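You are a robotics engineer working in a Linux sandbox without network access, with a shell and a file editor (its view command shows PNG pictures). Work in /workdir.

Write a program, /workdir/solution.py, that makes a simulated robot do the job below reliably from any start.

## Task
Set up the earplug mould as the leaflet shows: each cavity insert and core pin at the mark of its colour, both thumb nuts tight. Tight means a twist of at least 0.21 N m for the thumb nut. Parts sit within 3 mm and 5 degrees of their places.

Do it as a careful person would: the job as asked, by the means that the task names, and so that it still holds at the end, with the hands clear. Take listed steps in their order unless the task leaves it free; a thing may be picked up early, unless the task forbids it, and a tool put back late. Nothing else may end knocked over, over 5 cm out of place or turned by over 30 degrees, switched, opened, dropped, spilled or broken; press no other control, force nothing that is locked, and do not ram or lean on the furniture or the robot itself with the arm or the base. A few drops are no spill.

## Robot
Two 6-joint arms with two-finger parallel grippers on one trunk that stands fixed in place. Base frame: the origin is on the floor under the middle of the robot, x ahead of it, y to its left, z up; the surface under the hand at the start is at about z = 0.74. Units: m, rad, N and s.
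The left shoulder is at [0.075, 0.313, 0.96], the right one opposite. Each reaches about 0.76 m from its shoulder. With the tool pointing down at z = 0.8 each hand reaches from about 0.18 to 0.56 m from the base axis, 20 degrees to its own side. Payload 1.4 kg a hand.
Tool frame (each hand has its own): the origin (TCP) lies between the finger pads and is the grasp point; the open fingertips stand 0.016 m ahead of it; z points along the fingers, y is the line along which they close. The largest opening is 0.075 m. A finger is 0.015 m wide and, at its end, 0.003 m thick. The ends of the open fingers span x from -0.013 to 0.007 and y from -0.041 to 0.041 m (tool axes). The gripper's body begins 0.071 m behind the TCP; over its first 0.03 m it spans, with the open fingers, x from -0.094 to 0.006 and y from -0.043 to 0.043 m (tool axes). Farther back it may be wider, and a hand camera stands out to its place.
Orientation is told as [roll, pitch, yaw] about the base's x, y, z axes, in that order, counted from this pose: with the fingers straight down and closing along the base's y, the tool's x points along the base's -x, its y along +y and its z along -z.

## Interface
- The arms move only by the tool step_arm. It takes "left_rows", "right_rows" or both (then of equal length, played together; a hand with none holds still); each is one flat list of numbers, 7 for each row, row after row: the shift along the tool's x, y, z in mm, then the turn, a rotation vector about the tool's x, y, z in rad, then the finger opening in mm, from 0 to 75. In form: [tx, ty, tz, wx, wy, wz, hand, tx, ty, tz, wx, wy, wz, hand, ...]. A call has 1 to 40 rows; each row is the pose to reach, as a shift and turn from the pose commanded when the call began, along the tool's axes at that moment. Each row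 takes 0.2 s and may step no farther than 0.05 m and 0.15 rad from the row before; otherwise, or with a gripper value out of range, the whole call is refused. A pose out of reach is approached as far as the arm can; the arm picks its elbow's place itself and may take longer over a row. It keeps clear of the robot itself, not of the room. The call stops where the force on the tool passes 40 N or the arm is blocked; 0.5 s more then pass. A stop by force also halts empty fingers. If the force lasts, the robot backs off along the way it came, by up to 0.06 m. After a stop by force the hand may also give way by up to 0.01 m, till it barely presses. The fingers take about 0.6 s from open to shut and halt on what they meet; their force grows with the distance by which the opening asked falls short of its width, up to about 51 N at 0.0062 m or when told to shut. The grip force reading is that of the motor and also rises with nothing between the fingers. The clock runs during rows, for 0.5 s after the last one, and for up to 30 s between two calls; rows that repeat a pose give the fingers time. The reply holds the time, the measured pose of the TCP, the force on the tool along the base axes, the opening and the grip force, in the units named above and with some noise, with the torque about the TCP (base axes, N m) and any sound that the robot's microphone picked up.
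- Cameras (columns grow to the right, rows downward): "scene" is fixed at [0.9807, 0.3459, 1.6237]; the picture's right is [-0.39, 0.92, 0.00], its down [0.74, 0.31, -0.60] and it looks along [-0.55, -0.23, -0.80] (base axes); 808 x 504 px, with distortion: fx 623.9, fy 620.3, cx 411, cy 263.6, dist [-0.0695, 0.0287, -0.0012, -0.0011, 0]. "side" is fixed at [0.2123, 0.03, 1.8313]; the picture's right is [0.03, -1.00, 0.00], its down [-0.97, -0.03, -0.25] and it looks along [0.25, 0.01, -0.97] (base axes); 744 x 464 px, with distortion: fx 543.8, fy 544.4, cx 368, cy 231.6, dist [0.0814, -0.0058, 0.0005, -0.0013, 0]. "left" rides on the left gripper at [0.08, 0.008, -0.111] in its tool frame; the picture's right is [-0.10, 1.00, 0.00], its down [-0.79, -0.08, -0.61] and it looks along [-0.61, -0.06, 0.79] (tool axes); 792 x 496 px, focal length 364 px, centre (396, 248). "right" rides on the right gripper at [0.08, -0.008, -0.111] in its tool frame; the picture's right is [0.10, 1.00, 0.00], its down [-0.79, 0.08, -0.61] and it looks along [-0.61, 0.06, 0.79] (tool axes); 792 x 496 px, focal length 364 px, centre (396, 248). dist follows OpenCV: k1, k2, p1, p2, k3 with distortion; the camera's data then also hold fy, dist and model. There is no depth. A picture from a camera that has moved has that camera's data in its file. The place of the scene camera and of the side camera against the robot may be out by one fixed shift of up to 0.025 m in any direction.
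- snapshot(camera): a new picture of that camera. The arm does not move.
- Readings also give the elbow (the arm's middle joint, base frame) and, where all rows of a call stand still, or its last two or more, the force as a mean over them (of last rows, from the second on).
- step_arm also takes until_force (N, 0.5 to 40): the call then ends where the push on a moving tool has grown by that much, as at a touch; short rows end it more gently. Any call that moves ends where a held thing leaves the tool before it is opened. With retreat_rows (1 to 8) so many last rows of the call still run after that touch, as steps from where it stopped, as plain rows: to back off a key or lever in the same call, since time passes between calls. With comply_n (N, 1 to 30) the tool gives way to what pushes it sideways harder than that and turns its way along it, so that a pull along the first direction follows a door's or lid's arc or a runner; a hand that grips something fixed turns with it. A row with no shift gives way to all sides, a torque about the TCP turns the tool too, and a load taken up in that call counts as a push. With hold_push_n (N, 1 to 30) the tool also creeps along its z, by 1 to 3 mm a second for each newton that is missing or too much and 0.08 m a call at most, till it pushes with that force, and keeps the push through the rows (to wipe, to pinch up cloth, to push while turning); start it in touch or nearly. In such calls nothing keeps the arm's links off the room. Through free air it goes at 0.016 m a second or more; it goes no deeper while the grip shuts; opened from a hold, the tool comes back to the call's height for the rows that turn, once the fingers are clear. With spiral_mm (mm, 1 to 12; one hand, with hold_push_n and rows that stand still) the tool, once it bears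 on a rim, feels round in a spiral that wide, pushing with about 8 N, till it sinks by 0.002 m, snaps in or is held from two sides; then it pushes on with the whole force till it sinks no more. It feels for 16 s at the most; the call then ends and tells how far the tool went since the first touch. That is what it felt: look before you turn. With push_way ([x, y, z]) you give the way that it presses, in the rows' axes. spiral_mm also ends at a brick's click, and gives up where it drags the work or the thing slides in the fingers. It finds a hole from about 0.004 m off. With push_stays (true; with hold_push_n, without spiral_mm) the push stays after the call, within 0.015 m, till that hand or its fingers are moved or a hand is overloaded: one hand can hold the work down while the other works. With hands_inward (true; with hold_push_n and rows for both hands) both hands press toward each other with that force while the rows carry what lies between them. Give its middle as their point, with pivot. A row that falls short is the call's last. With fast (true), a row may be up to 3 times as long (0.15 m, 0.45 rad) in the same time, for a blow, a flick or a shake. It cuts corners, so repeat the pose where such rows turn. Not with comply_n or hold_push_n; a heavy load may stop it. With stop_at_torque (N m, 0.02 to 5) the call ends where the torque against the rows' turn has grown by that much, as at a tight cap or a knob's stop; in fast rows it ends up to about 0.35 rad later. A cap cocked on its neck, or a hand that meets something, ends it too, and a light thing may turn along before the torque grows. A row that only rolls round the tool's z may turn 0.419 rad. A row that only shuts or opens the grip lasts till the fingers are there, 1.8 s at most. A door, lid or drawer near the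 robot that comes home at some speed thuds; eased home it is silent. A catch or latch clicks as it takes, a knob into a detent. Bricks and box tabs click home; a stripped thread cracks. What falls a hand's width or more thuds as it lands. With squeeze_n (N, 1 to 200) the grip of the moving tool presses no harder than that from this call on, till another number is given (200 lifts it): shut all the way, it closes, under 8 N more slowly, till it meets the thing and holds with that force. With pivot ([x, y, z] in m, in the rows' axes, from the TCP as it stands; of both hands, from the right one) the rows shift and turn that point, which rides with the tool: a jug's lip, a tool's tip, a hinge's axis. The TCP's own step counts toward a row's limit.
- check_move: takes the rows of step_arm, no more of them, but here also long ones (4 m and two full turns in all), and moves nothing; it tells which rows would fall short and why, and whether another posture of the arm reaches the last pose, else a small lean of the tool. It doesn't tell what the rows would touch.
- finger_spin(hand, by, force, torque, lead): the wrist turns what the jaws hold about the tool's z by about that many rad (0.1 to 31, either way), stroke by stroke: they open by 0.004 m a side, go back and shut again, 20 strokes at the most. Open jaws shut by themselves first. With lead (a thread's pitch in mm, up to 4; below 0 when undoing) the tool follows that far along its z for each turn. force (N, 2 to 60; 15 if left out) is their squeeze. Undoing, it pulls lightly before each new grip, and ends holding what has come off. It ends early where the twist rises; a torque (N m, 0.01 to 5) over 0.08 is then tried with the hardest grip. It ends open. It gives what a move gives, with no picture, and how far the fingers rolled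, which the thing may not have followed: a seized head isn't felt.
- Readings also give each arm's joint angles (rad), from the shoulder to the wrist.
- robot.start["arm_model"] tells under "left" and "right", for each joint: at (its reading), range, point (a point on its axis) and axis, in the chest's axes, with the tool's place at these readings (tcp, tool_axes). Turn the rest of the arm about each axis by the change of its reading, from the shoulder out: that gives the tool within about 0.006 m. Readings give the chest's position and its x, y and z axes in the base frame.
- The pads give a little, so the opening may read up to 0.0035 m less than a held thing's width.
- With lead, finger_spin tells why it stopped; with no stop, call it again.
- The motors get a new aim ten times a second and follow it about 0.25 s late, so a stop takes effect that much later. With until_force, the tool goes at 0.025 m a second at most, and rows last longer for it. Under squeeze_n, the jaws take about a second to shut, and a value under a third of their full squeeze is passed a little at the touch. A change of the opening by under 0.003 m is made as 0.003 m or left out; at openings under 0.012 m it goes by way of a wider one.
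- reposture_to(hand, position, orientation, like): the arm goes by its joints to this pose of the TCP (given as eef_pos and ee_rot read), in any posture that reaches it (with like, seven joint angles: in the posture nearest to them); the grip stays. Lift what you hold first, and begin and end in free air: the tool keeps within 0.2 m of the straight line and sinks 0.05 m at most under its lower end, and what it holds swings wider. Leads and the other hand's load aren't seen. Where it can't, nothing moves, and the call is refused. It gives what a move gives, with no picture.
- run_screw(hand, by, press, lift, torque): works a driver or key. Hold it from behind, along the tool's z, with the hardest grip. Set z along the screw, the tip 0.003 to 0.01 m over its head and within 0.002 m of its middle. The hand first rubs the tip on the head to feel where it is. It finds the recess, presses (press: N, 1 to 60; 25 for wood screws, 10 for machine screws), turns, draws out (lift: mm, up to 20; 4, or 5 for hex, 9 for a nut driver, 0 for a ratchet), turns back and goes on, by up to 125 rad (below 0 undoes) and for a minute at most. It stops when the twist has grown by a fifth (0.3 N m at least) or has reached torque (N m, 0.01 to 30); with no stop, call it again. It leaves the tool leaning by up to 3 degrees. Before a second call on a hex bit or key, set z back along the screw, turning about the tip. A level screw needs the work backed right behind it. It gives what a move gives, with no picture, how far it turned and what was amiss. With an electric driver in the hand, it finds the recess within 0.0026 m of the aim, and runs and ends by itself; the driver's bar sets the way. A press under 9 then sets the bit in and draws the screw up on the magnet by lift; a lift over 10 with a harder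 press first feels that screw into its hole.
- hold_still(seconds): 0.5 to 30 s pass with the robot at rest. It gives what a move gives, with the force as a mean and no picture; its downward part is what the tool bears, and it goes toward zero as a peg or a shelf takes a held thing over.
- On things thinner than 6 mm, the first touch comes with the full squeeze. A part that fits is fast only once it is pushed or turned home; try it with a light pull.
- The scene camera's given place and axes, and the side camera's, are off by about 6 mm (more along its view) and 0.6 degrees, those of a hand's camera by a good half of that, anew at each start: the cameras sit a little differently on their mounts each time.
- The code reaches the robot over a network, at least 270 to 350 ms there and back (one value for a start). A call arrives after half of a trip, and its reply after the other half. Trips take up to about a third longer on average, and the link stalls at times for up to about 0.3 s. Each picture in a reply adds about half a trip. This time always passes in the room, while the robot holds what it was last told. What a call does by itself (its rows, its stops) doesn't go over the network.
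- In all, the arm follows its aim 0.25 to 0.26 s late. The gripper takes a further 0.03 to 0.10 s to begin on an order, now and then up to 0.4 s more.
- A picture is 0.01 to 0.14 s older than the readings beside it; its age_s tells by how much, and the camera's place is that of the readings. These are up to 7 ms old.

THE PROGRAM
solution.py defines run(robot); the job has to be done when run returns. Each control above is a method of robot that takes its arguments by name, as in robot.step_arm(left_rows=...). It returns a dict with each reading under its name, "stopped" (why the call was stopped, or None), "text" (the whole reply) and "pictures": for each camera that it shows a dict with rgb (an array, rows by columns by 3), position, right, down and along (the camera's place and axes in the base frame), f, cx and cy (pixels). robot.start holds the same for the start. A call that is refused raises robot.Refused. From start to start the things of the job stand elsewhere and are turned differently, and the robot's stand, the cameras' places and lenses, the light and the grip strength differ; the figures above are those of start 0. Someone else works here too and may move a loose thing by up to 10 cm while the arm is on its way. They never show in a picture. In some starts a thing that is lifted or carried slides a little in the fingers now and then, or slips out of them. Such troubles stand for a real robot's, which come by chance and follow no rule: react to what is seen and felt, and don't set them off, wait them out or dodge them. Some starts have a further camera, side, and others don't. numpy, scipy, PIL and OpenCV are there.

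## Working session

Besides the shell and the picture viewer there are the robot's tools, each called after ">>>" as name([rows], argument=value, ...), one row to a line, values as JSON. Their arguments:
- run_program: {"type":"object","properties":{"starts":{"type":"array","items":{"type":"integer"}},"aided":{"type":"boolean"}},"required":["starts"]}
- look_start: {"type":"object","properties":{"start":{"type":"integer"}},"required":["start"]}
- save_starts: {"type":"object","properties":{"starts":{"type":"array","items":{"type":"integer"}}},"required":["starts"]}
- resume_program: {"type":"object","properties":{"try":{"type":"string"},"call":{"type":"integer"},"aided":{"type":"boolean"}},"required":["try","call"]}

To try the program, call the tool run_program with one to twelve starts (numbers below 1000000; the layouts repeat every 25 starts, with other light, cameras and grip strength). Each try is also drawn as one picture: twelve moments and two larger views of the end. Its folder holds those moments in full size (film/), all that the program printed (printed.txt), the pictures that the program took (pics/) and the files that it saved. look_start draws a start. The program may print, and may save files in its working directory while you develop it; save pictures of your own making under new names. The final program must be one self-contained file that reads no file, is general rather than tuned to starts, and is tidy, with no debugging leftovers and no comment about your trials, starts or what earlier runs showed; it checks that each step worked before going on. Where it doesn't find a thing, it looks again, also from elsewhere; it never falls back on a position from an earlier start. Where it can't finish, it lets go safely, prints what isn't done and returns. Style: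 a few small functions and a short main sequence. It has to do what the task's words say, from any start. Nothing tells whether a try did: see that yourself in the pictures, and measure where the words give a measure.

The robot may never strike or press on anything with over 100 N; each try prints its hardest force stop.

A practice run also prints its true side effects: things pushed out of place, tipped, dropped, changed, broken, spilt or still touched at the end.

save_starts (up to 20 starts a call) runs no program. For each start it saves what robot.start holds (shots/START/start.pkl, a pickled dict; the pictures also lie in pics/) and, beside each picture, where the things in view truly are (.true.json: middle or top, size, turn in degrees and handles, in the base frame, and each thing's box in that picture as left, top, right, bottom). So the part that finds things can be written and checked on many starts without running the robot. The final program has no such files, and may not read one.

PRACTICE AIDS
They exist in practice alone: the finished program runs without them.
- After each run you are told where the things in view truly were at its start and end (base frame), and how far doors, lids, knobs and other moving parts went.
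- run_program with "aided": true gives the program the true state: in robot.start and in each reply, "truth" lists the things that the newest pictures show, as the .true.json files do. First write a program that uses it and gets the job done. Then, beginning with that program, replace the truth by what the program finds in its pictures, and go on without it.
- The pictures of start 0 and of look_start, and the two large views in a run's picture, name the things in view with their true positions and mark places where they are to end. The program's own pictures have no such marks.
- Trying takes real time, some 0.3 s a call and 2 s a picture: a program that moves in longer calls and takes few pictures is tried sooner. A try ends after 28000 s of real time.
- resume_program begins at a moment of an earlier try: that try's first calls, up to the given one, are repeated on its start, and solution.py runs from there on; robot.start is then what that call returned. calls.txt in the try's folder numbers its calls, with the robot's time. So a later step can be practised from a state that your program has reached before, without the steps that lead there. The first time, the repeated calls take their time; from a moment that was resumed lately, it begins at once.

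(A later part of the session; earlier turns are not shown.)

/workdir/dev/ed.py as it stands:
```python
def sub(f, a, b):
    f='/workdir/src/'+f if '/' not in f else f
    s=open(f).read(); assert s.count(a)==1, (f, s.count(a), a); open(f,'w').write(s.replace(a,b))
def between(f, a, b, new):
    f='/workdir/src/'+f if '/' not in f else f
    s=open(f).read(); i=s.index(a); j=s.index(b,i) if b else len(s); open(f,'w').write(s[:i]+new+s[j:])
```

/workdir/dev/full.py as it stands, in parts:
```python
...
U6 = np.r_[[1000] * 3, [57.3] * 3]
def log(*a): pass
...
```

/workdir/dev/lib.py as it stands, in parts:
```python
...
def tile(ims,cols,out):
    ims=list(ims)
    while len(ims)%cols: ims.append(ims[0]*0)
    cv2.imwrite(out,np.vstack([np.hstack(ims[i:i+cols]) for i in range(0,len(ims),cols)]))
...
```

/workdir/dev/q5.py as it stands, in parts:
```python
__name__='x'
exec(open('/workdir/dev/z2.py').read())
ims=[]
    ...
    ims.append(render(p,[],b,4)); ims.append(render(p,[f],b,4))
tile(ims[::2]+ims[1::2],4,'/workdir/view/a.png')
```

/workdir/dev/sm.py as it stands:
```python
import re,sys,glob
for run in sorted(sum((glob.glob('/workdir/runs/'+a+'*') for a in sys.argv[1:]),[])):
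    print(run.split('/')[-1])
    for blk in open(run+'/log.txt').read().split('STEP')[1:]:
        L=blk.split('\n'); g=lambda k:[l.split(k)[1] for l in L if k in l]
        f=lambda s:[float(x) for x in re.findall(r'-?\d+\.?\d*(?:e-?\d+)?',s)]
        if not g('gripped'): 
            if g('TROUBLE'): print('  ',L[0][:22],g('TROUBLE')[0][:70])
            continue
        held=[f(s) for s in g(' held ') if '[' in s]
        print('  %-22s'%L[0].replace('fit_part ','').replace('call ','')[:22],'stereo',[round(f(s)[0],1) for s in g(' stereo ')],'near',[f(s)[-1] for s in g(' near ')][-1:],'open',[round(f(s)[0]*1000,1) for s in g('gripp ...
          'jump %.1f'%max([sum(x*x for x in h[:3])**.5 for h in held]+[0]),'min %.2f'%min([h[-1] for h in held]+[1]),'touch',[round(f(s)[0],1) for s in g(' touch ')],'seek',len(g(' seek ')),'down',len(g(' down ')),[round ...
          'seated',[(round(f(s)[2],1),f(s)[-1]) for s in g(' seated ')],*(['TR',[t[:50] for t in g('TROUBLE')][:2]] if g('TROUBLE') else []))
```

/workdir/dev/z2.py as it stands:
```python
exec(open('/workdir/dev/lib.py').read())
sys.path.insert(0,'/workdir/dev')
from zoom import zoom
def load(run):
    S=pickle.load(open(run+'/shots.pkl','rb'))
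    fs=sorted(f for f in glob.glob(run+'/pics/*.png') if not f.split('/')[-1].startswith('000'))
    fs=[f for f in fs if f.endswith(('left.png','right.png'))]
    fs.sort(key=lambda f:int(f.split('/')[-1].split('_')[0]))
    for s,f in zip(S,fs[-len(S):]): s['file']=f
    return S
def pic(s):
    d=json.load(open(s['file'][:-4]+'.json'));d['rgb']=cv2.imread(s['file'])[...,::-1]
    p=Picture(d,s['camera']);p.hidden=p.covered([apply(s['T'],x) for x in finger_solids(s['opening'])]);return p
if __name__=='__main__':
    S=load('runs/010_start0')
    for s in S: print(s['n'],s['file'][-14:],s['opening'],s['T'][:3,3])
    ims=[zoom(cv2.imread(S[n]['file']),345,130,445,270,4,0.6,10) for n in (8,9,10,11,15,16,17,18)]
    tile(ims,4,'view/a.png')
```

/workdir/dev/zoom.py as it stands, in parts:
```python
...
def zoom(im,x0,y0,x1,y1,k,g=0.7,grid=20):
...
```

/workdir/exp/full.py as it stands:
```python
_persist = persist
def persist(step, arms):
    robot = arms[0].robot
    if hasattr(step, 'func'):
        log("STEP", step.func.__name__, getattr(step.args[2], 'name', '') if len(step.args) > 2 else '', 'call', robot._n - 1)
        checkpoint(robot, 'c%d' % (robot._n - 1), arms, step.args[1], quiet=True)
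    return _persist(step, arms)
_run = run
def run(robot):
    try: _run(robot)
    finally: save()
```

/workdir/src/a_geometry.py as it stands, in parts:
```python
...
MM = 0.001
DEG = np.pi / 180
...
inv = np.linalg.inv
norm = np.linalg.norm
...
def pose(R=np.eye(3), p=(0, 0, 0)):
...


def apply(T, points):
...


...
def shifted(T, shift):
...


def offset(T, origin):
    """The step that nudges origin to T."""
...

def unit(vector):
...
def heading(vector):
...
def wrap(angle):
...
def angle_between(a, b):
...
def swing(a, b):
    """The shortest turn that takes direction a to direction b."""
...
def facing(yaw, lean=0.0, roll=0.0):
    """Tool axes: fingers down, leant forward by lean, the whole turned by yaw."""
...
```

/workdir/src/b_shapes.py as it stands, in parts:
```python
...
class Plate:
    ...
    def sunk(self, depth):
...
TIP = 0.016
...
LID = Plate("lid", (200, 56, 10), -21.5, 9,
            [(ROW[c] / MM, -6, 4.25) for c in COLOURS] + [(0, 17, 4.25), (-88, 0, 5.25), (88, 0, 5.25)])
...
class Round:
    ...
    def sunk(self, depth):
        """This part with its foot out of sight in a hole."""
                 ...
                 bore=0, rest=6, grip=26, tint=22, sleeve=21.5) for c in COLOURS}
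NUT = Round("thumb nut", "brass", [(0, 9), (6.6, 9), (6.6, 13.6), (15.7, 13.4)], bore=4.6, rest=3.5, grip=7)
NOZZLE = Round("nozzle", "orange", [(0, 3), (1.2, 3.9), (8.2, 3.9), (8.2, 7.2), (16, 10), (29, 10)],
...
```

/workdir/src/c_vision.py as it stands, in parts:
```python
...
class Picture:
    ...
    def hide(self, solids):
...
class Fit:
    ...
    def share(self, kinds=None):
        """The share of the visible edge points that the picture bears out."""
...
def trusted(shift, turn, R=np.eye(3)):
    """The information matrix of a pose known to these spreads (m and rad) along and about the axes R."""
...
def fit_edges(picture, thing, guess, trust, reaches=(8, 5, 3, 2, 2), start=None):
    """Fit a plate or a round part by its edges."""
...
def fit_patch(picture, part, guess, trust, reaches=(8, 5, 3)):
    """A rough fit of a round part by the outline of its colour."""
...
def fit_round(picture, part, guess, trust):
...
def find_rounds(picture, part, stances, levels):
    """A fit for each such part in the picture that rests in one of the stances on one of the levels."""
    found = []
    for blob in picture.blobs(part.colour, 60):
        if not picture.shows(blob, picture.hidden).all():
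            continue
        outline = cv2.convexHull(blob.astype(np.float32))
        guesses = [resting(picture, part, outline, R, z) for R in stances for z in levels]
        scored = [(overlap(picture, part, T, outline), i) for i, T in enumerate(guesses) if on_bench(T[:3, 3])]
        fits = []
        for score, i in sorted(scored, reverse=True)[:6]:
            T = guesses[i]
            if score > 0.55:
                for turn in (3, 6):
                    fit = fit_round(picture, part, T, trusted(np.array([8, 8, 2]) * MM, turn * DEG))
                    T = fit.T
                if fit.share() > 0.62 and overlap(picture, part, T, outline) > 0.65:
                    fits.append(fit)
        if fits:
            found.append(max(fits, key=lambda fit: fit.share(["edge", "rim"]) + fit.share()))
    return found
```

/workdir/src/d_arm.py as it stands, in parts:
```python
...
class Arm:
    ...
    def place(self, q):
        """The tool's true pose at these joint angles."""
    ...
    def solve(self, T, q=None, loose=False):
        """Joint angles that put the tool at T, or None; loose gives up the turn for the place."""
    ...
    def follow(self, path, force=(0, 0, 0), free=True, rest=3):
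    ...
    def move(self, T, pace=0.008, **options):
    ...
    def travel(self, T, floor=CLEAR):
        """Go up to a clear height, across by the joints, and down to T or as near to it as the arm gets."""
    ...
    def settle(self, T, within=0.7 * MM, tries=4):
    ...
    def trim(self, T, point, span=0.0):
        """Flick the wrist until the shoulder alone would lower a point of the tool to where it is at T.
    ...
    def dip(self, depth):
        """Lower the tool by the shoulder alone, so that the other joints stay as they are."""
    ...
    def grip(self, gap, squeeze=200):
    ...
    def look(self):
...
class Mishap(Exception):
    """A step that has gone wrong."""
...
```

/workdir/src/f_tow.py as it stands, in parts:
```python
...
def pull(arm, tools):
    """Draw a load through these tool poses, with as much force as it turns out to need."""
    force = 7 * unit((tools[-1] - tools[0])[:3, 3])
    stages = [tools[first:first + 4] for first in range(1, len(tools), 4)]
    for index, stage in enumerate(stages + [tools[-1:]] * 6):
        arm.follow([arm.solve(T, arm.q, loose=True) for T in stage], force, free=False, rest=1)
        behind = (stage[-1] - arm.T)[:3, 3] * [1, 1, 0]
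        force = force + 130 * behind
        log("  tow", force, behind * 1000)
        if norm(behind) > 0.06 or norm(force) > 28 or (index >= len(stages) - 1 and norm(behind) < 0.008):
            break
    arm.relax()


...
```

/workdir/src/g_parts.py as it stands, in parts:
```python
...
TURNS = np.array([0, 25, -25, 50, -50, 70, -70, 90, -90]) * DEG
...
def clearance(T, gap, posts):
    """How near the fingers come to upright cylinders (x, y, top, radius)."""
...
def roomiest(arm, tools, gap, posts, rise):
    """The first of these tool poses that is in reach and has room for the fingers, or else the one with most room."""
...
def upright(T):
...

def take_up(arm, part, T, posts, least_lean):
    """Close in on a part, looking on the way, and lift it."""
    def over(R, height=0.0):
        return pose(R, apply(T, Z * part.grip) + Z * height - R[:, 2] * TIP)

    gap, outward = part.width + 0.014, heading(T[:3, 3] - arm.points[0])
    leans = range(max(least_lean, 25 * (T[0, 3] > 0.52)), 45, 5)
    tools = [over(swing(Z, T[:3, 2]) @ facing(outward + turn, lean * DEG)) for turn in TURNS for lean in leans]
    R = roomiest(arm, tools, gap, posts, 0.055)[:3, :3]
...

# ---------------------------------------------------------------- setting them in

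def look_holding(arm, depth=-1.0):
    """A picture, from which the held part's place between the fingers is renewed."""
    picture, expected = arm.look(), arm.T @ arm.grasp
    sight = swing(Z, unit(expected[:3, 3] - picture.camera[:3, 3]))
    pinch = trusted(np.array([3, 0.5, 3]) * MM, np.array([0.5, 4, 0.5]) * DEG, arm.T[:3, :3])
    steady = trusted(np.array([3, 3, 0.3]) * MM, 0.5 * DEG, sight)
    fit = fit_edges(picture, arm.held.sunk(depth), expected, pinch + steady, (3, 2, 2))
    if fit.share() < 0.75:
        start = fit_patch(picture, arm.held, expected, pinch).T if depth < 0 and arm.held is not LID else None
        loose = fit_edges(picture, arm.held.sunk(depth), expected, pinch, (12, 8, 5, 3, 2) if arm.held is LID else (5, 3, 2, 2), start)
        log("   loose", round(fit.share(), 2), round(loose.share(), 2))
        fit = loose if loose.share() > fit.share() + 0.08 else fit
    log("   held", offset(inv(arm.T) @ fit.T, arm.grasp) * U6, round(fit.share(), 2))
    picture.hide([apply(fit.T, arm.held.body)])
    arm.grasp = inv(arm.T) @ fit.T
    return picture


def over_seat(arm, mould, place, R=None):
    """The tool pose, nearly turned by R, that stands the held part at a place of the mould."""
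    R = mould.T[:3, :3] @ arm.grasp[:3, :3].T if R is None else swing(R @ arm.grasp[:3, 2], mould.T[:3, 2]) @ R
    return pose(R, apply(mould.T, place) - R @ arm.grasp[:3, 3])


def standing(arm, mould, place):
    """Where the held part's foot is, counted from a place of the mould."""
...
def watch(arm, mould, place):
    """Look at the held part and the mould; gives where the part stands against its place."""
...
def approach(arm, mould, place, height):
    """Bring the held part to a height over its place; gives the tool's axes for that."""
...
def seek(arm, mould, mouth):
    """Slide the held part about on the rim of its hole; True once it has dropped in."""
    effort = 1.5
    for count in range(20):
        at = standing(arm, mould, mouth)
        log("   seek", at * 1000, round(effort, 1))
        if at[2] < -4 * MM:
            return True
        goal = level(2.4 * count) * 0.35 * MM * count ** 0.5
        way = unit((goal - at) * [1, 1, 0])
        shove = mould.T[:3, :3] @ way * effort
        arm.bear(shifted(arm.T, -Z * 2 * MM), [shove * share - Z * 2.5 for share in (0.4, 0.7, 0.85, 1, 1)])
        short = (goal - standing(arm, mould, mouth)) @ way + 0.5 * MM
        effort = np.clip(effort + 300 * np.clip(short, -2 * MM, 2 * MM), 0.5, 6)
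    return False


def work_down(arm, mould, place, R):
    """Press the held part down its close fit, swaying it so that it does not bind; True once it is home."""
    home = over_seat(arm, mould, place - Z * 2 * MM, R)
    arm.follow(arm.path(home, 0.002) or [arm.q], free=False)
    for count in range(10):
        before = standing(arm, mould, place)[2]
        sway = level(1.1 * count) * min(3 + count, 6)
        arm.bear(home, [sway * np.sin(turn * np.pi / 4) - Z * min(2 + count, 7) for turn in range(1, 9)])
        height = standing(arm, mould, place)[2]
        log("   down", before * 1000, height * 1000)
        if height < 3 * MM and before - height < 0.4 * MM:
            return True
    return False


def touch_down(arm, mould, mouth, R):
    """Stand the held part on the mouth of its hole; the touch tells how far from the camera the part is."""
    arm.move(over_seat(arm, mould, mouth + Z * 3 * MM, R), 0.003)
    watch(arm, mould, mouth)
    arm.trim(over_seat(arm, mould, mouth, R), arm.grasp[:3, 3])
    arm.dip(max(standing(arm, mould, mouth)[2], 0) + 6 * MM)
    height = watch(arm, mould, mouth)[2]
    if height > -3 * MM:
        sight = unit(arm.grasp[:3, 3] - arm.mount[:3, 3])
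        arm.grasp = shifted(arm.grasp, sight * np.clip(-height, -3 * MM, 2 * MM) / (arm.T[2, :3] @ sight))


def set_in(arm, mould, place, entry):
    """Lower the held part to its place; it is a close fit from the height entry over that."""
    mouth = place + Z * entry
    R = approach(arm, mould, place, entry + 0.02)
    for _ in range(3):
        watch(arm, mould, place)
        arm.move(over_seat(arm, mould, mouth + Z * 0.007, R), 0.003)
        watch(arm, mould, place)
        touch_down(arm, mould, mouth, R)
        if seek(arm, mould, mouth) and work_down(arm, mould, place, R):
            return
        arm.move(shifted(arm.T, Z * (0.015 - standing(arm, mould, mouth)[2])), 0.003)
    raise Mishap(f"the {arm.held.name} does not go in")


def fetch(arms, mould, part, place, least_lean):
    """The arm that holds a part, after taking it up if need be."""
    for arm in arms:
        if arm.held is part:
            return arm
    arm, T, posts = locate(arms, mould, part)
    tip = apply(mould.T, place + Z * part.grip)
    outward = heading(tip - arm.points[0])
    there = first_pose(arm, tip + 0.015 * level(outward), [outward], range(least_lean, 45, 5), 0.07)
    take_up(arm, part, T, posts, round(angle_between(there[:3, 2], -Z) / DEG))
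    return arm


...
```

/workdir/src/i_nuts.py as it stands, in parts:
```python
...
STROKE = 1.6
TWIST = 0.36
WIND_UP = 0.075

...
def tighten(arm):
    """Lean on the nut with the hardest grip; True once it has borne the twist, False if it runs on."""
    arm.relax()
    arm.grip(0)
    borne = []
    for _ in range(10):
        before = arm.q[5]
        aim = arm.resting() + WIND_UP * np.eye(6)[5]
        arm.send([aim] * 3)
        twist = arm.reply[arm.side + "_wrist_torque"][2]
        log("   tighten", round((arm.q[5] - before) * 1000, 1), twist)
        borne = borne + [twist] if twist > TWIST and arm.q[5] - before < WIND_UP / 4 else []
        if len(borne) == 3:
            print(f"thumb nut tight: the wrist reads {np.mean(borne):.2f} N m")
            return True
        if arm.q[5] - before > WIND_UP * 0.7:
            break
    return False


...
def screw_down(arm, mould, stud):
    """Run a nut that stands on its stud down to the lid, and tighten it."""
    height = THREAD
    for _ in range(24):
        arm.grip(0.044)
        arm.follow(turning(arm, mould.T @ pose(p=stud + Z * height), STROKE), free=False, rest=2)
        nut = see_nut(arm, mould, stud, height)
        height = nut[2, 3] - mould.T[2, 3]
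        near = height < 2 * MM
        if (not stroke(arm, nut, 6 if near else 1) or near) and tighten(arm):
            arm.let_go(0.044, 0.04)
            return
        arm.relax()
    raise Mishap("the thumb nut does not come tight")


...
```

```bash
cd /workdir && for r in 037_start1 037_start3 031_start2 031_start4; do grep -B1 -A1 "insert is no longer" runs/$r/log.txt | cut -c1-110; done; grep -A22 "STEP fit_part green insert" runs/037_start4/log.txt | grep "held\|loose\|near"; grep -B8 -A2 "STOP.*blocked" runs/037_start3/log.txt | cut -c1-150 | grep -v learn
```

```text
[41]   take red insert [472.61 161.51 741.59] clear 0.03417847353532029 turn 0.0 [ 0.25 -0.08 -0.97]
[42] TROUBLE the red insert is no longer where it was
[43]   take red insert [507.89 218.79 742.44] clear 0.014750076736888287 turn 0.0 [ 0.25 -0.05 -0.97]
[56]   take purple insert [459.34 265.06 743.57] clear 0.04679783838573234 turn 0.0 [ 0.26 -0.02 -0.97]
[57] TROUBLE the purple insert is no longer where it was
[59]   take purple insert [517.29 313.48 745.21] clear 0.005218099295898115 turn 0.0 [ 0.26  0.01 -0.97]
[57]   take red insert [470.63 152.54 742.66] clear 0.04542729945697309 turn 0.0 [ 0.32 -0.12 -0.94]
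[58] TROUBLE the red insert is no longer where it was
[60]   take red insert [550.27 151.42 743.38] clear 0.005068229047554846 turn 49.99999999999999 [ 0.48  0.31 -
[24]   take green insert [469.32 264.64 742.42] clear 0.009278937802410646 turn 0.0 [ 0.17 -0.01 -0.98]
[25] TROUBLE the green insert is no longer where it was
[27]   take green insert [520.56 298.19 742.82] clear 0.008895693577070013 turn 0.0 [ 0.42 -0.   -0.91]
[26]   near green insert [465.59 262.8  742.81] [-0.01 -0.01  1.  ] 0.88
[27]   near green insert [464.86 262.89 743.41] [-0.02 -0.    1.  ] 0.86
[28]    loose 0.38 0.9
[28]    held [-4.4  -0.08 -0.08  0.18 -1.04 -0.03] 0.9
[29]    held [-0.06  0.06  0.05 -0.1  -0.38  0.01] 0.87
[30]    held [ 0.04 -0.02 -0.04  0.03 -0.22 -0.  ] 0.94
[31]    held [ 0.04 -0.02 -0.07 -0.02 -0.04  0.  ] 0.96
[32]    held [ 0.01  0.02 -0.04  0.04 -0.1  -0.  ] 0.92
[33]    held [ 0.06 -0.08 -0.06 -0.02 -0.04  0.  ] 0.96
[15]    track [-0.75  1.72 -0.53 -0.22  0.33  0.34] 0.92 152
[15] collar 0.0202
[15]   tow [-5.9   3.47  0.  ] [ 0.01 -2.26 -0.  ]
[15]   tow [-6.54  2.64  0.  ] [-4.89 -6.38 -0.  ]
[15]   tow [-9.23  2.77  0.  ] [-20.71   1.03  -0.  ]
[15]   tow [-12.93   3.11   0.  ] [-28.49   2.6   -0.  ]
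[15]   tow [-15.84   3.12   0.  ] [-22.38   0.1   -0.  ]
[15]   tow [-17.96   3.03   0.  ] [-16.31  -0.68  -0.  ]
[15] STOP stopped in row 2 (right hand): the arm was blocked; the commanded pose is now the measured one 0.0209 [ 0.32 -0.03  0.79] []
[15] TROUBLE the right arm stopped in row 2 (right hand): the arm was blocked; the commanded pose is now the measured one
[17]    track [0.58 0.32 1.23 0.06 0.11 0.05] 0.99 202
[17] collar 0.0202
[17]   tow [-3.44 -8.    0.  ] [-10.96  -9.99  -0.  ]
[17]   tow [ -5.93 -10.72   0.  ] [-19.09 -20.94   0.  ]
[17]   tow [ -7.09 -11.75   0.  ] [-8.97 -7.93  0.  ]
[17]   tow [ -8.02 -12.91   0.  ] [-7.13 -8.91  0.  ]
[17]   tow [ -7.34 -11.8    0.  ] [5.2  8.51 0.  ]
[17] STOP stopped in row 2 (right hand): the arm was blocked; the commanded pose is now the measured one 0.0205 [ 0.29 -0.17  0.79] []
[17] TROUBLE the right arm stopped in row 2 (right hand): the arm was blocked; the commanded pose is now the measured one
```

```bash
cd /workdir && python3 - <<'EOF'
exec(open('dev/ed.py').read())
between('g_parts.py','def take_up(','# ---------------------------------------------------------------- setting','''def by_sight(picture, T, depth, turn):
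    """The trust in a pose that is known along the line of sight to within depth, and less well across it."""
    return trusted([3 * MM, 3 * MM, depth], turn, swing(Z, unit(T[:3, 3] - picture.camera[:3, 3])))


def triangulate(arm, part, T):
    """A part's pose from two pictures between which only the last joint turns."""
    hover, across, eyes = arm.q, [], []
    for roll in (-np.sign(hover[5] + 1e-9), 0):
        arm.follow(list(np.linspace(arm.q, hover + roll * np.eye(6)[5], 9)), free=False)
        picture = arm.look()
        fits = [fit.T for fit in find_rounds(picture, part.sunk(part.sleeve), [T[:3, :3]], [part.rest])]
        fits = [seen for seen in fits if norm(seen[:3, 3] - T[:3, 3]) < 0.025]
        if not fits:
            raise Mishap(f"the {part.name} is no longer where it was")
        T = fits[0]
        eyes.append(picture.camera[:3, 3])
        ray = unit(apply(T, part.middle) - eyes[-1])
        across.append(np.eye(3) - np.outer(ray, ray))
    middle = np.linalg.solve(sum(across), sum(A @ eye for A, eye in zip(across, eyes)))
    log("  stereo", (middle - apply(T, part.middle)) @ ray * 1000, 'miss', norm(across[0] @ (middle - eyes[0])) * 2000, 'z', (middle[2] - part.middle[2] - part.rest) * 1000)
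    if norm(across[0] @ (middle - eyes[0])) > 2 * MM or norm(middle - apply(T, part.middle)) > 0.02:
        raise Mishap(f"the {part.name} has moved")
    R = upright(T)[:3, :3]
    return pose(R, middle - R @ part.middle)


def take_up(arm, part, T, posts, least_lean):
    """Close in on a part, looking on the way, and lift it."""
    def over(R, height=0.0):
        return pose(R, apply(T, Z * part.grip) + Z * height - R[:, 2] * TIP)

    gap, outward = part.width + 0.014, heading(T[:3, 3] - arm.points[0])
    leans = range(max(least_lean, 25 * (T[0, 3] > 0.52)), 45, 5)
    tools = [over(swing(Z, T[:3, 2]) @ facing(outward + turn, lean * DEG)) for turn in TURNS for lean in leans]
    R = roomiest(arm, tools, gap, posts, 0.055)[:3, :3]
    log("  take", part.name, T[:3, 3] * 1000, 'clear', clearance(over(R), gap, posts), 'turn', wrap(heading(-R[:, 0]) - outward) / DEG, R[:, 2])
    arm.gap = gap
    arm.travel(over(R, 0.04))
    T = triangulate(arm, part, T)
    for height in (0.016, 0):
        arm.move(over(R, height), 0.005)
        picture = arm.look()
        fit = fit_round(picture, part.sunk(part.sleeve), T, by_sight(picture, T, 0.2 * MM, 0.5 * DEG))
        log("  near", part.name, fit.T[:3, 3] * 1000, fit.T[:3, 2], round(fit.share(), 2))
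        if fit.share() < 0.45:
            raise Mishap(f"the {part.name} is not between the fingers")
        T = fit.T
    if norm(arm.T[:3, 3] - over(R)[:3, 3]) > 1.5 * MM:
        arm.settle(over(R), 1.2 * MM)
    arm.grip(0)
    log("  gripped", arm.opening)
    if abs(arm.opening + 1.5 * MM - part.width) > 2.5 * MM:
        arm.grip(gap)
        raise Mishap(f"the fingers missed the {part.name}")
    grasp = inv(arm.T) @ T
    arm.held, arm.grasp = part, pose(swing(Z, unit(grasp[:3, 2] * [1, 0, 1])), grasp[:3, 3] * [1, 0, 1])
    arm.move(shifted(arm.T, Z * 0.04), 0.004)
    look_holding(arm)


''')
between('g_parts.py','def look_holding(','def over_seat(','''def look_holding(arm, depth=-1.0):
    """A picture, from which the held part's place between the fingers is renewed."""
    picture, expected, part = arm.look(), arm.T @ arm.grasp, arm.held.sunk(depth)
    pinch = trusted(np.array([9, 0.5, 9]) * MM, np.array([0.5, 12, 0.5]) * DEG, arm.T[:3, :3])
    fit = fit_edges(picture, part, expected, pinch + by_sight(picture, expected, 0.2 * MM, 0.5 * DEG), (3, 2, 2))
    for doubt in (0.3 * MM, 5 * MM):
        if fit.share() < 0.75:
            trust = pinch + by_sight(picture, expected, doubt, 12 * DEG)
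            start = None if part is LID else fit_patch(picture, part, expected, trust, (16, 8, 5, 3)).T
            slid = fit_edges(picture, part, expected, trust, (12, 8, 5, 3, 2) if part is LID else (3, 2, 2), start)
            log("   loose", round(fit.share(), 2), round(slid.share(), 2))
            fit = slid if slid.share() > fit.share() + 0.12 else fit
    log("   held", offset(inv(arm.T) @ fit.T, arm.grasp) * U6, round(fit.share(), 2))
    picture.hide([apply(fit.T, arm.held.body)])
    arm.grasp = inv(arm.T) @ fit.T
    return picture


''')
between('g_parts.py','def touch_down(','def fetch(','''def touch_down(arm, mould, mouth, R):
    """Stand the held part on the mouth of its hole; False if the touch shows it to be wide of that."""
    arm.move(over_seat(arm, mould, mouth + Z * 3 * MM, R), 0.003)
    watch(arm, mould, mouth)
    arm.trim(over_seat(arm, mould, mouth, R), arm.grasp[:3, 3])
    arm.dip(max(standing(arm, mould, mouth)[2], 0) + 6 * MM)
    height = watch(arm, mould, mouth)[2]
    log("  touch", height * 1000)
    if height < -2.5 * MM:
        return True
    sight = unit(arm.grasp[:3, 3] - arm.mount[:3, 3])
    arm.grasp = shifted(arm.grasp, sight * -min(height, 3 * MM) / (arm.T[2, :3] @ sight))
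    return norm(standing(arm, mould, mouth)[:2]) < 2.5 * MM


def is_home(arm, mould, place):
    """Whether the held part is seen to stand upright at its place."""
    at = watch(arm, mould, place)
    return norm(at[:2]) < 4 * MM and at[2] < 4 * MM and angle_between((arm.T @ arm.grasp)[:3, 2], Z) < 9 * DEG


def set_in(arm, mould, place, entry):
    """Lower the held part to its place; it is a close fit from the height entry over that."""
    mouth = place + Z * entry
    R = approach(arm, mould, place, entry + 0.02)
    for _ in range(5):
        watch(arm, mould, place)
        arm.move(over_seat(arm, mould, mouth + Z * 0.007, R), 0.003)
        watch(arm, mould, place)
        if (touch_down(arm, mould, mouth, R) and seek(arm, mould, mouth) and work_down(arm, mould, place, R)
                and is_home(arm, mould, place)):
            return
        arm.move(shifted(arm.T, Z * (0.015 - standing(arm, mould, mouth)[2])), 0.003)
    raise Mishap(f"the {arm.held.name} does not go in")


''')
sub('g_parts.py','if height < 3 * MM and before - height < 0.4 * MM:','if height < 3.5 * MM and before - height < 0.4 * MM:')
sub('g_parts.py','for count in range(20):','for count in range(14):')
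sub('c_vision.py','trusted(np.array([8, 8, 2]) * MM, turn * DEG)','trusted(np.array([8, 8, 3]) * MM, turn * DEG)')
sub('b_shapes.py','bore=4.6, rest=3.5, grip=7)','bore=4.6, rest=3.5, grip=5)')
sub('i_nuts.py','TWIST = 0.36\nWIND_UP = 0.075','TWIST = 0.42\nWIND_UP = 0.085')
sub('i_nuts.py','''        height = nut[2, 3] - mould.T[2, 3]
''','''        height, over = nut[2, 3] - mould.T[2, 3], pose(arm.T[:3, :3], apply(nut, Z * (NUT.grip + TIP)))
        if norm(offset(over, arm.T)) > 1.5 * MM:
            arm.settle(over, MM, 2)
''')
sub('i_nuts.py','if arm.q[5] - before > WIND_UP * 0.7:','if twist < 0.15:')
sub('f_tow.py','''        if norm(behind) > 0.06 or norm(force) > 28 or (index >= len(stages) - 1 and norm(behind) < 0.008):''','''        if norm(behind) > 0.06 or norm(force) > 28 or (index >= len(stages) - 1 and behind @ unit(force) < 0.012):''')
EOF
dev/build.sh exp/full.py
```

```text
(no output)
```

>>> run_program(starts=[26,27,28,30,31,32])

```text
start 26: the program ran to its end; ended at 290 s after 152 calls; force stops 0; side effects: mould insert blue is still touched; picture: runs/038_start26/film.png
truly, at the start (base frame, m): mould bolster middle [0.47, -0.013, 0.773], turned 40.0 degrees; cavity insert middle [0.459, 0.212, 0.758], turned -86.0 degrees; core pin middle [0.58, 0.204, 0.764], turned -86.0 degrees; cavity insert middle [0.453, 0.308, 0.758], turned -86.0 degrees; core pin middle [0.535, 0.201, 0.764], turned -86.0 degrees; cavity insert middle [0.462, 0.165, 0.758], turned -86.0 degrees; core pin middle [0.575, 0.284, 0.764], turned -86.0 degrees; cavity insert middle [0.456, 0.26, 0.758], turned -86.0 degrees; core pin middle [0.53, 0.281, 0.764], turned -86.0 degrees; mould lid plate middle [0.569, -0.244, 0.761], turned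 -91.0 degrees; filling nozzle middle [0.469, -0.242, 0.76], turned -91.0 degrees; thumb nut middle [0.47, -0.182, 0.752], turned -91.0 degrees; thumb nut middle [0.443, -0.333, 0.752], turned 15.0 degrees; plate tray middle [0.519, -0.243, 0.748], turned -91.0 degrees; insert tray middle [0.513, 0.24, 0.754], turned -86.0 degrees
truly, at the end (base frame, m): mould bolster middle [0.361, -0.091, 0.773], turned 43.0 degrees; cavity insert middle [0.328, -0.125, 0.768], turned -82.0 degrees; core pin middle [0.58, 0.204, 0.764], turned -86.0 degrees; cavity insert middle [0.262, 0.404, 0.931], turned -87.0 degrees; core pin middle [0.535, 0.201, 0.764], turned -86.0 degrees; cavity insert middle [0.462, 0.165, 0.758], turned -86.0 degrees; core pin middle [0.575, 0.284, 0.764], turned -86.0 degrees; cavity insert middle [0.456, 0.26, 0.758], turned -86.0 degrees; core pin middle [0.53, 0.281, 0.764], turned -86.0 degrees; mould lid plate middle [0.569, -0.244, 0.761], turned -91.0 degrees; filling nozzle middle [0.469, -0.242, 0.76], turned -91.0 degrees; thumb nut middle [0.47, -0.182, 0.752], turned -91.0 degrees; thumb nut middle [0.443, -0.333, 0.752], turned 15.0 degrees; plate tray middle [0.519, -0.243, 0.748], turned -91.0 degrees; insert tray middle [0.513, 0.24, 0.754], turned -86.0 degrees
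trouble: the right arm stopped in row 2 (right hand): the arm was blocked; the commanded pose is now the measured one
trouble: a place is out of reach
trouble: a place is out of reach
trouble: a place is out of reach
trouble: a place is out of reach
trouble: a place is out of reach
not done: blue insert, red insert, purple insert, lid, first thumb nut, second thumb nut, green pin, blue pin, red pin, purple pin, nozzle

start 27: the program ran to its end; ended at 737 s after 353 calls; force stops 0; side effects: none; picture: runs/038_start27/film.png
truly, at the start (base frame, m): mould bolster middle [0.542, -0.019, 0.773], turned -12.0 degrees; cavity insert middle [0.448, 0.207, 0.758], turned -92.0 degrees; core pin middle [0.568, 0.186, 0.764], turned -92.0 degrees; cavity insert middle [0.452, 0.303, 0.758], turned -92.0 degrees; core pin middle [0.523, 0.188, 0.764], turned -92.0 degrees; cavity insert middle [0.446, 0.159, 0.758], turned -92.0 degrees; core pin middle [0.571, 0.266, 0.764], turned -92.0 degrees; cavity insert middle [0.45, 0.255, 0.758], turned -92.0 degrees; core pin middle [0.526, 0.268, 0.764], turned -92.0 degrees; mould lid plate middle [0.568, -0.242, 0.761], turned -91.0 degrees; filling nozzle middle [0.468, -0.24, 0.76], turned -91.0 degrees; thumb nut middle [0.47, -0.179, 0.752], turned -91.0 degrees; thumb nut middle [0.479, -0.36, 0.75], turned -159.0 degrees; plate tray middle [0.518, -0.24, 0.748], turned -91.0 degrees; insert tray middle [0.504, 0.229, 0.754], turned -92.0 degrees
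truly, at the end (base frame, m): mould bolster middle [0.359, -0.096, 0.773], turned 41.0 degrees; cavity insert middle [0.324, -0.13, 0.768], turned -86.0 degrees; core pin middle [0.568, 0.186, 0.764], turned -92.0 degrees; cavity insert middle [0.348, -0.109, 0.768], turned 164.0 degrees; core pin middle [0.523, 0.188, 0.764], turned -92.0 degrees; cavity insert middle [0.372, -0.088, 0.768], turned 136.0 degrees; core pin middle [0.571, 0.266, 0.764], turned -92.0 degrees; cavity insert middle [0.396, -0.066, 0.768], turned -72.0 degrees; core pin middle [0.526, 0.268, 0.764], turned -92.0 degrees; mould lid plate middle [0.356, -0.094, 0.787], turned 41.0 degrees; filling nozzle middle [0.468, -0.24, 0.76], turned -91.0 degrees; thumb nut middle [0.47, -0.179, 0.752], turned -91.0 degrees; thumb nut middle [0.479, -0.36, 0.75], turned -159.0 degrees; plate tray middle [0.518, -0.24, 0.748], turned -91.0 degrees; insert tray middle [0.504, 0.229, 0.754], turned -92.0 degrees
trouble: the red insert is no longer where it was
trouble: the thumb nut is no longer where it was
trouble: the thumb nut is no longer where it was
trouble: the thumb nut is no longer where it was
trouble: the thumb nut is no longer where it was
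trouble: the thumb nut is no longer where it was
not done: first thumb nut, second thumb nut, green pin, blue pin, red pin, purple pin, nozzle

start 28: the program ran to its end; ended at 442 s after 210 calls; force stops 0; side effects: none; picture: runs/038_start28/film.png
truly, at the start (base frame, m): mould bolster middle [0.462, -0.029, 0.773], turned -126.0 degrees; cavity insert middle [0.46, 0.216, 0.758], turned -95.0 degrees; core pin middle [0.578, 0.19, 0.764], turned -95.0 degrees; cavity insert middle [0.467, 0.312, 0.758], turned -95.0 degrees; core pin middle [0.533, 0.194, 0.764], turned -95.0 degrees; cavity insert middle [0.456, 0.168, 0.758], turned -95.0 degrees; core pin middle [0.584, 0.27, 0.764], turned -95.0 degrees; cavity insert middle [0.464, 0.264, 0.758], turned -95.0 degrees; core pin middle [0.54, 0.274, 0.764], turned -95.0 degrees; mould lid plate middle [0.57, -0.265, 0.761], turned -90.0 degrees; filling nozzle middle [0.47, -0.265, 0.76], turned -90.0 degrees; thumb nut middle [0.47, -0.205, 0.752], turned -90.0 degrees; thumb nut middle [0.317, -0.31, 0.748], turned -39.0 degrees; plate tray middle [0.52, -0.265, 0.748], turned -90.0 degrees; insert tray middle [0.516, 0.235, 0.754], turned -95.0 degrees
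truly, at the end (base frame, m): mould bolster middle [0.351, -0.087, 0.773], turned -134.0 degrees; cavity insert middle [0.383, -0.051, 0.768], turned -130.0 degrees; core pin middle [0.578, 0.19, 0.764], turned -95.0 degrees; cavity insert middle [0.36, -0.073, 0.768], turned 160.0 degrees; core pin middle [0.533, 0.194, 0.764], turned -95.0 degrees; cavity insert middle [0.456, 0.168, 0.758], turned -95.0 degrees; core pin middle [0.584, 0.27, 0.764], turned -95.0 degrees; cavity insert middle [0.464, 0.264, 0.758], turned -95.0 degrees; core pin middle [0.54, 0.274, 0.764], turned -95.0 degrees; mould lid plate middle [0.57, -0.265, 0.761], turned -90.0 degrees; filling nozzle middle [0.47, -0.265, 0.76], turned -90.0 degrees; thumb nut middle [0.47, -0.205, 0.752], turned -90.0 degrees; thumb nut middle [0.317, -0.31, 0.748], turned -39.0 degrees; plate tray middle [0.52, -0.265, 0.748], turned -90.0 degrees; insert tray middle [0.516, 0.235, 0.754], turned -95.0 degrees
trouble: the right arm stopped in row 2 (right hand): the arm was blocked; the commanded pose is now the measured one
trouble: the red insert is no longer where it was
trouble: the red insert is no longer where it was
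trouble: the red insert is no longer where it was
trouble: the red insert is no longer where it was
trouble: the red insert is no longer where it was
not done: red insert, purple insert, lid, first thumb nut, second thumb nut, green pin, blue pin, red pin, purple pin, nozzle

start 30: the program ran to its end; ended at 822 s after 432 calls; force stops 0; side effects: none; picture: runs/038_start30/film.png
truly, at the start (base frame, m): mould bolster middle [0.499, -0.023, 0.773], turned 4.0 degrees; cavity insert middle [0.464, 0.183, 0.758], turned -89.0 degrees; core pin middle [0.584, 0.17, 0.764], turned -89.0 degrees; cavity insert middle [0.461, 0.278, 0.758], turned -89.0 degrees; core pin middle [0.539, 0.168, 0.764], turned -89.0 degrees; cavity insert middle [0.465, 0.135, 0.758], turned -89.0 degrees; core pin middle [0.582, 0.249, 0.764], turned -89.0 degrees; cavity insert middle [0.462, 0.231, 0.758], turned -89.0 degrees; core pin middle [0.537, 0.248, 0.764], turned -89.0 degrees; mould lid plate middle [0.556, -0.252, 0.761], turned -80.0 degrees; filling nozzle middle [0.457, -0.269, 0.76], turned -80.0 degrees; thumb nut middle [0.447, -0.21, 0.752], turned -80.0 degrees; thumb nut middle [0.468, -0.328, 0.752], turned -80.0 degrees; plate tray middle [0.507, -0.26, 0.748], turned -80.0 degrees; insert tray middle [0.518, 0.208, 0.754], turned -89.0 degrees
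truly, at the end (base frame, m): mould bolster middle [0.359, -0.097, 0.773], turned 35.0 degrees; cavity insert middle [0.321, -0.126, 0.768], turned -140.0 degrees; core pin middle [0.584, 0.169, 0.764], turned -89.0 degrees; cavity insert middle [0.347, -0.108, 0.768], turned 170.0 degrees; core pin middle [0.539, 0.168, 0.764], turned -89.0 degrees; cavity insert middle [0.373, -0.089, 0.768], turned -69.0 degrees; core pin middle [0.582, 0.249, 0.764], turned -89.0 degrees; cavity insert middle [0.4, -0.071, 0.768], turned -173.0 degrees; core pin middle [0.537, 0.248, 0.764], turned -89.0 degrees; mould lid plate middle [0.356, -0.093, 0.787], turned 35.0 degrees; filling nozzle middle [0.457, -0.269, 0.76], turned -80.0 degrees; thumb nut middle [0.447, -0.21, 0.752], turned -80.0 degrees; thumb nut middle [0.468, -0.328, 0.752], turned -80.0 degrees; plate tray middle [0.507, -0.26, 0.748], turned -80.0 degrees; insert tray middle [0.518, 0.208, 0.754], turned -89.0 degrees
trouble: the purple insert does not go in
trouble: the thumb nut is no longer where it was
trouble: the thumb nut is no longer where it was
trouble: the thumb nut is no longer where it was
trouble: the thumb nut is no longer where it was
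trouble: the thumb nut is no longer where it was
not done: first thumb nut, second thumb nut, green pin, blue pin, red pin, purple pin, nozzle

start 31: the program ran to its end; ended at 287 s after 131 calls; force stops 0; side effects: none; picture: runs/038_start31/film.png
truly, at the start (base frame, m): mould bolster middle [0.49, -0.007, 0.773], turned 172.0 degrees; cavity insert middle [0.454, 0.19, 0.758], turned -79.0 degrees; core pin middle [0.575, 0.198, 0.764], turned -79.0 degrees; cavity insert middle [0.435, 0.284, 0.758], turned -79.0 degrees; core pin middle [0.53, 0.189, 0.764], turned -79.0 degrees; cavity insert middle [0.463, 0.143, 0.758], turned -79.0 degrees; core pin middle [0.559, 0.276, 0.764], turned -79.0 degrees; cavity insert middle [0.444, 0.237, 0.758], turned -79.0 degrees; core pin middle [0.515, 0.268, 0.764], turned -79.0 degrees; mould lid plate middle [0.561, -0.252, 0.761], turned -85.0 degrees; filling nozzle middle [0.461, -0.26, 0.76], turned -85.0 degrees; thumb nut middle [0.456, -0.2, 0.752], turned -85.0 degrees; thumb nut middle [0.466, -0.32, 0.752], turned -85.0 degrees; plate tray middle [0.511, -0.256, 0.748], turned -85.0 degrees; insert tray middle [0.503, 0.224, 0.754], turned -79.0 degrees
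truly, at the end (base frame, m): mould bolster middle [0.366, -0.095, 0.773], turned -147.0 degrees; cavity insert middle [0.454, 0.19, 0.758], turned -79.0 degrees; core pin middle [0.575, 0.198, 0.764], turned -79.0 degrees; cavity insert middle [0.435, 0.284, 0.758], turned -79.0 degrees; core pin middle [0.53, 0.189, 0.764], turned -79.0 degrees; cavity insert middle [0.463, 0.143, 0.758], turned -79.0 degrees; core pin middle [0.559, 0.276, 0.764], turned -79.0 degrees; cavity insert middle [0.444, 0.237, 0.758], turned -79.0 degrees; core pin middle [0.515, 0.268, 0.764], turned -79.0 degrees; mould lid plate middle [0.561, -0.252, 0.761], turned -85.0 degrees; filling nozzle middle [0.461, -0.26, 0.76], turned -85.0 degrees; thumb nut middle [0.456, -0.2, 0.752], turned -85.0 degrees; thumb nut middle [0.466, -0.32, 0.752], turned -85.0 degrees; plate tray middle [0.511, -0.256, 0.748], turned -85.0 degrees; insert tray middle [0.503, 0.224, 0.754], turned -79.0 degrees
trouble: the green insert is no longer where it was
trouble: the green insert is no longer where it was
trouble: the green insert is no longer where it was
trouble: the green insert is no longer where it was
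trouble: the green insert is no longer where it was
not done: green insert, blue insert, red insert, purple insert, lid, first thumb nut, second thumb nut, green pin, blue pin, red pin, purple pin, nozzle

start 32: the program ran to its end; ended at 251 s after 123 calls; force stops 0; side effects: none; picture: runs/038_start32/film.png
truly, at the start (base frame, m): mould bolster middle [0.462, -0.018, 0.773], turned -76.0 degrees; cavity insert middle [0.467, 0.197, 0.758], turned -88.0 degrees; core pin middle [0.587, 0.186, 0.764], turned -88.0 degrees; cavity insert middle [0.463, 0.293, 0.758], turned -88.0 degrees; core pin middle [0.542, 0.184, 0.764], turned -88.0 degrees; cavity insert middle [0.469, 0.149, 0.758], turned -88.0 degrees; core pin middle [0.584, 0.266, 0.764], turned -88.0 degrees; cavity insert middle [0.465, 0.245, 0.758], turned -88.0 degrees; core pin middle [0.539, 0.264, 0.764], turned -88.0 degrees; mould lid plate middle [0.554, -0.256, 0.761], turned -90.0 degrees; filling nozzle middle [0.454, -0.255, 0.76], turned -90.0 degrees; thumb nut middle [0.454, -0.195, 0.752], turned -90.0 degrees; thumb nut middle [0.456, -0.415, 0.748], turned -38.0 degrees; plate tray middle [0.504, -0.255, 0.748], turned -90.0 degrees; insert tray middle [0.521, 0.223, 0.754], turned -88.0 degrees
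truly, at the end (base frame, m): mould bolster middle [0.38, -0.058, 0.773], turned -24.0 degrees; cavity insert middle [0.467, 0.197, 0.758], turned -88.0 degrees; core pin middle [0.587, 0.186, 0.764], turned -88.0 degrees; cavity insert middle [0.463, 0.293, 0.758], turned -88.0 degrees; core pin middle [0.542, 0.184, 0.764], turned -88.0 degrees; cavity insert middle [0.469, 0.149, 0.758], turned -88.0 degrees; core pin middle [0.584, 0.266, 0.764], turned -88.0 degrees; cavity insert middle [0.465, 0.245, 0.758], turned -88.0 degrees; core pin middle [0.539, 0.264, 0.764], turned -88.0 degrees; mould lid plate middle [0.554, -0.256, 0.761], turned -90.0 degrees; filling nozzle middle [0.454, -0.255, 0.76], turned -90.0 degrees; thumb nut middle [0.454, -0.195, 0.752], turned -90.0 degrees; thumb nut middle [0.456, -0.415, 0.748], turned -38.0 degrees; plate tray middle [0.504, -0.255, 0.748], turned -90.0 degrees; insert tray middle [0.521, 0.223, 0.754], turned -88.0 degrees
trouble: the green insert is no longer where it was
trouble: the green insert is no longer where it was
trouble: the green insert is no longer where it was
trouble: the green insert is no longer where it was
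trouble: the green insert is no longer where it was
not done: green insert, blue insert, red insert, purple insert, lid, first thumb nut, second thumb nut, green pin, blue pin, red pin, purple pin, nozzle
```

```bash
cd /workdir && python3 dev/sm.py 038 | cut -c1-200; grep -m1 -B3 "no longer" runs/038_start3[012]/log.txt | cut -c1-140; awk '/STEP fit_part blue/,0' runs/038_start26/log.txt | head -12 | cut -c1-140
```

```text
038_start26
    bring_near  call 25  the right arm stopped in row 2 (right hand): the arm was blocked; the
   green insert 61       stereo [-0.7] near [0.93] open [22.3] jump 1.6 min 0.82 touch [-2.2] seek 2 down 2 [1.2] seated [(0.7, 0.92)]
   blue insert 101       stereo [1.0] near [0.86] open [22.9] jump 1.5 min 0.85 touch [] seek 0 down 0 [] seated [] TR [' a place is out of reach', ' a place is out of reach']
038_start27
   green insert 67       stereo [-2.2] near [0.85] open [22.5] jump 2.1 min 0.86 touch [-1.8] seek 2 down 2 [0.6] seated [(0.6, 0.92)]
   blue insert 110       stereo [-0.9] near [0.84] open [23.0] jump 4.2 min 0.71 touch [-2.1, -2.3] seek 2 down 1 [2.2] seated [(0.4, 0.96)]
   red insert 155        stereo [-3.2] near [0.87] open [22.4] jump 0.1 min 0.72 touch [-3.4] seek 2 down 2 [-0.4] seated [(0.2, 0.96)] TR [' the red insert is no longer where it was']
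   purple insert 207     stereo [-0.2] near [0.85] open [22.8] jump 1.1 min 0.77 touch [-1.8] seek 2 down 1 [1.8] seated [(0.3, 0.81)]
   fit_lid  250          stereo [] near [] open [55.9] jump 0.4 min 0.46 touch [] seek 1 down 1 [-0.4] seated [(-0.1, 0.99)]
    fit_nut  call 286  the thumb nut is no longer where it was
038_start28
    bring_near  call 25  the right arm stopped in row 2 (right hand): the arm was blocked; the
   green insert 63       stereo [-0.8] near [0.76] open [22.6] jump 0.3 min 0.76 touch [-2.6] seek 2 down 2 [-0.7] seated [(1.1, 0.79)]
   blue insert 101       stereo [-0.1] near [0.84] open [22.7] jump 2.6 min 0.81 touch [-1.6] seek 6 down 2 [-0.4] seated [(0.1, 0.86)]
    fit_part red insert c  the red insert is no longer where it was
038_start30
   green insert 55       stereo [-3.2] near [0.92] open [22.5] jump 0.7 min 0.79 touch [-2.7] seek 2 down 1 [-0.7] seated [(0.4, 0.93)]
   blue insert 92        stereo [1.1] near [0.83] open [22.8] jump 3.1 min 0.88 touch [-1.6] seek 5 down 1 [0.0] seated [(0.4, 0.93)]
   red insert 132        stereo [-1.5] near [0.86] open [22.8] jump 0.2 min 0.80 touch [-3.9] seek 2 down 1 [-0.6] seated [(0.3, 0.85)]
   purple insert 169     stereo [0.2] near [0.86] open [22.5] jump 3.0 min 0.77 touch [-2.0, -1.2, -0.1, -0.3, 0.2, -1.9] seek 58 down 2 [1.1] seated [(-0.5, 0.97)] TR [' the purple insert does not go
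   fit_lid  333          stereo [] near [] open [55.8] jump 0.7 min 0.61 touch [] seek 1 down 1 [-0.3] seated [(-0.2, 0.97)]
    fit_nut  call 365  the thumb nut is no longer where it was
038_start31
    fit_part green insert  the green insert is no longer where it was
038_start32
    fit_part green insert  the green insert is no longer where it was
runs/038_start30/log.txt-[101]  seated [-0.42  0.07 -0.19  0.14 -0.52  0.06] 0.97
runs/038_start30/log.txt-[101] STEP fit_nut  call 365
runs/038_start30/log.txt-[102]   take thumb nut [ 456.37 -214.16  741.87] clear 0.011530642001369638 turn 0.0 [ 0.  0. -1.]
runs/038_start30/log.txt:[103] TROUBLE the thumb nut is no longer where it was
--
runs/038_start31/log.txt-[19]    learn 8 1.2 [ 0.72 -0.48 -0.26  0.57  0.31 -0.43] [ -0.    -7.76  -0.12  -0.7    0.08 -16.91]
runs/038_start31/log.txt-[19] STEP fit_part green insert call 63
runs/038_start31/log.txt-[20]   take green insert [457.6  194.35 744.1 ] clear 0.0055814109028532385 turn 0.0 [ 0.25 -0.07 -0.97]
runs/038_start31/log.txt:[21] TROUBLE the green insert is no longer where it was
--
runs/038_start32/log.txt-[17]    learn 7 0.9 [ 0.7  -1.09 -1.3   0.4  -0.37  0.16] [ -0.01  -5.59   1.59  11.39   3.6  -19.07]
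runs/038_start32/log.txt-[17] STEP fit_part green insert call 53
runs/038_start32/log.txt-[19]   take green insert [475.33 196.22 743.65] clear 0.007638103124823874 turn 0.0 [ 0.17 -0.04 -0.98]
runs/038_start32/log.txt:[20] TROUBLE the green insert is no longer where it was
[31] STEP fit_part blue insert call 101
[32]   take blue insert [462.79 305.14 743.97] clear 0.009917794719315212 turn 0.0 [ 0.26  0.   -0.97]
[34]   stereo 0.9713175385654469 miss 0.8383105003637785 z -1.4760569068438256
[35]   near blue insert [460.65 304.48 742.46] [-0.   -0.01  1.  ] 0.88
[36]   near blue insert [460.59 304.43 742.39] [-0.01 -0.01  1.  ] 0.86
[36]   gripped 0.0229
[37]    loose 0.72 0.85
[37]    held [ -1.37   0.13  -0.7    0.05 -10.16  -0.  ] 0.85
[37] TROUBLE a place is out of reach
[37] TROUBLE a place is out of reach
[37] TROUBLE a place is out of reach
[37] TROUBLE a place is out of reach
```

```bash
cd /workdir && cat > dev/vv.py <<'EOF'
# vv.py box RUN:n RUN:n ...
__name__='x'
exec(open('/workdir/dev/z2.py').read())
box=[int(v) for v in sys.argv[1].split(',')]
ims=[]
for a in sys.argv[2:]:
    r,ns=a.split(':'); S=load(glob.glob('/workdir/runs/'+r+'*')[0])
    for n in ns.split(','):
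        im=zoom(cv2.imread(S[int(n)]['file']),*box[:4],box[4]/10,0.7,0); cv2.putText(im,r[-2:]+':'+n,(4,16),0,0.6,(0,255,255),1); ims.append(im)
tile(ims,min(box[5],len(ims)),'/workdir/view/a.png')
EOF
python3 dev/vv.py 220,40,580,300,11,3 038_start30:103 038_start31:21 038_start32:20 038_start26:33,36,37
```

```text
(no output)
```

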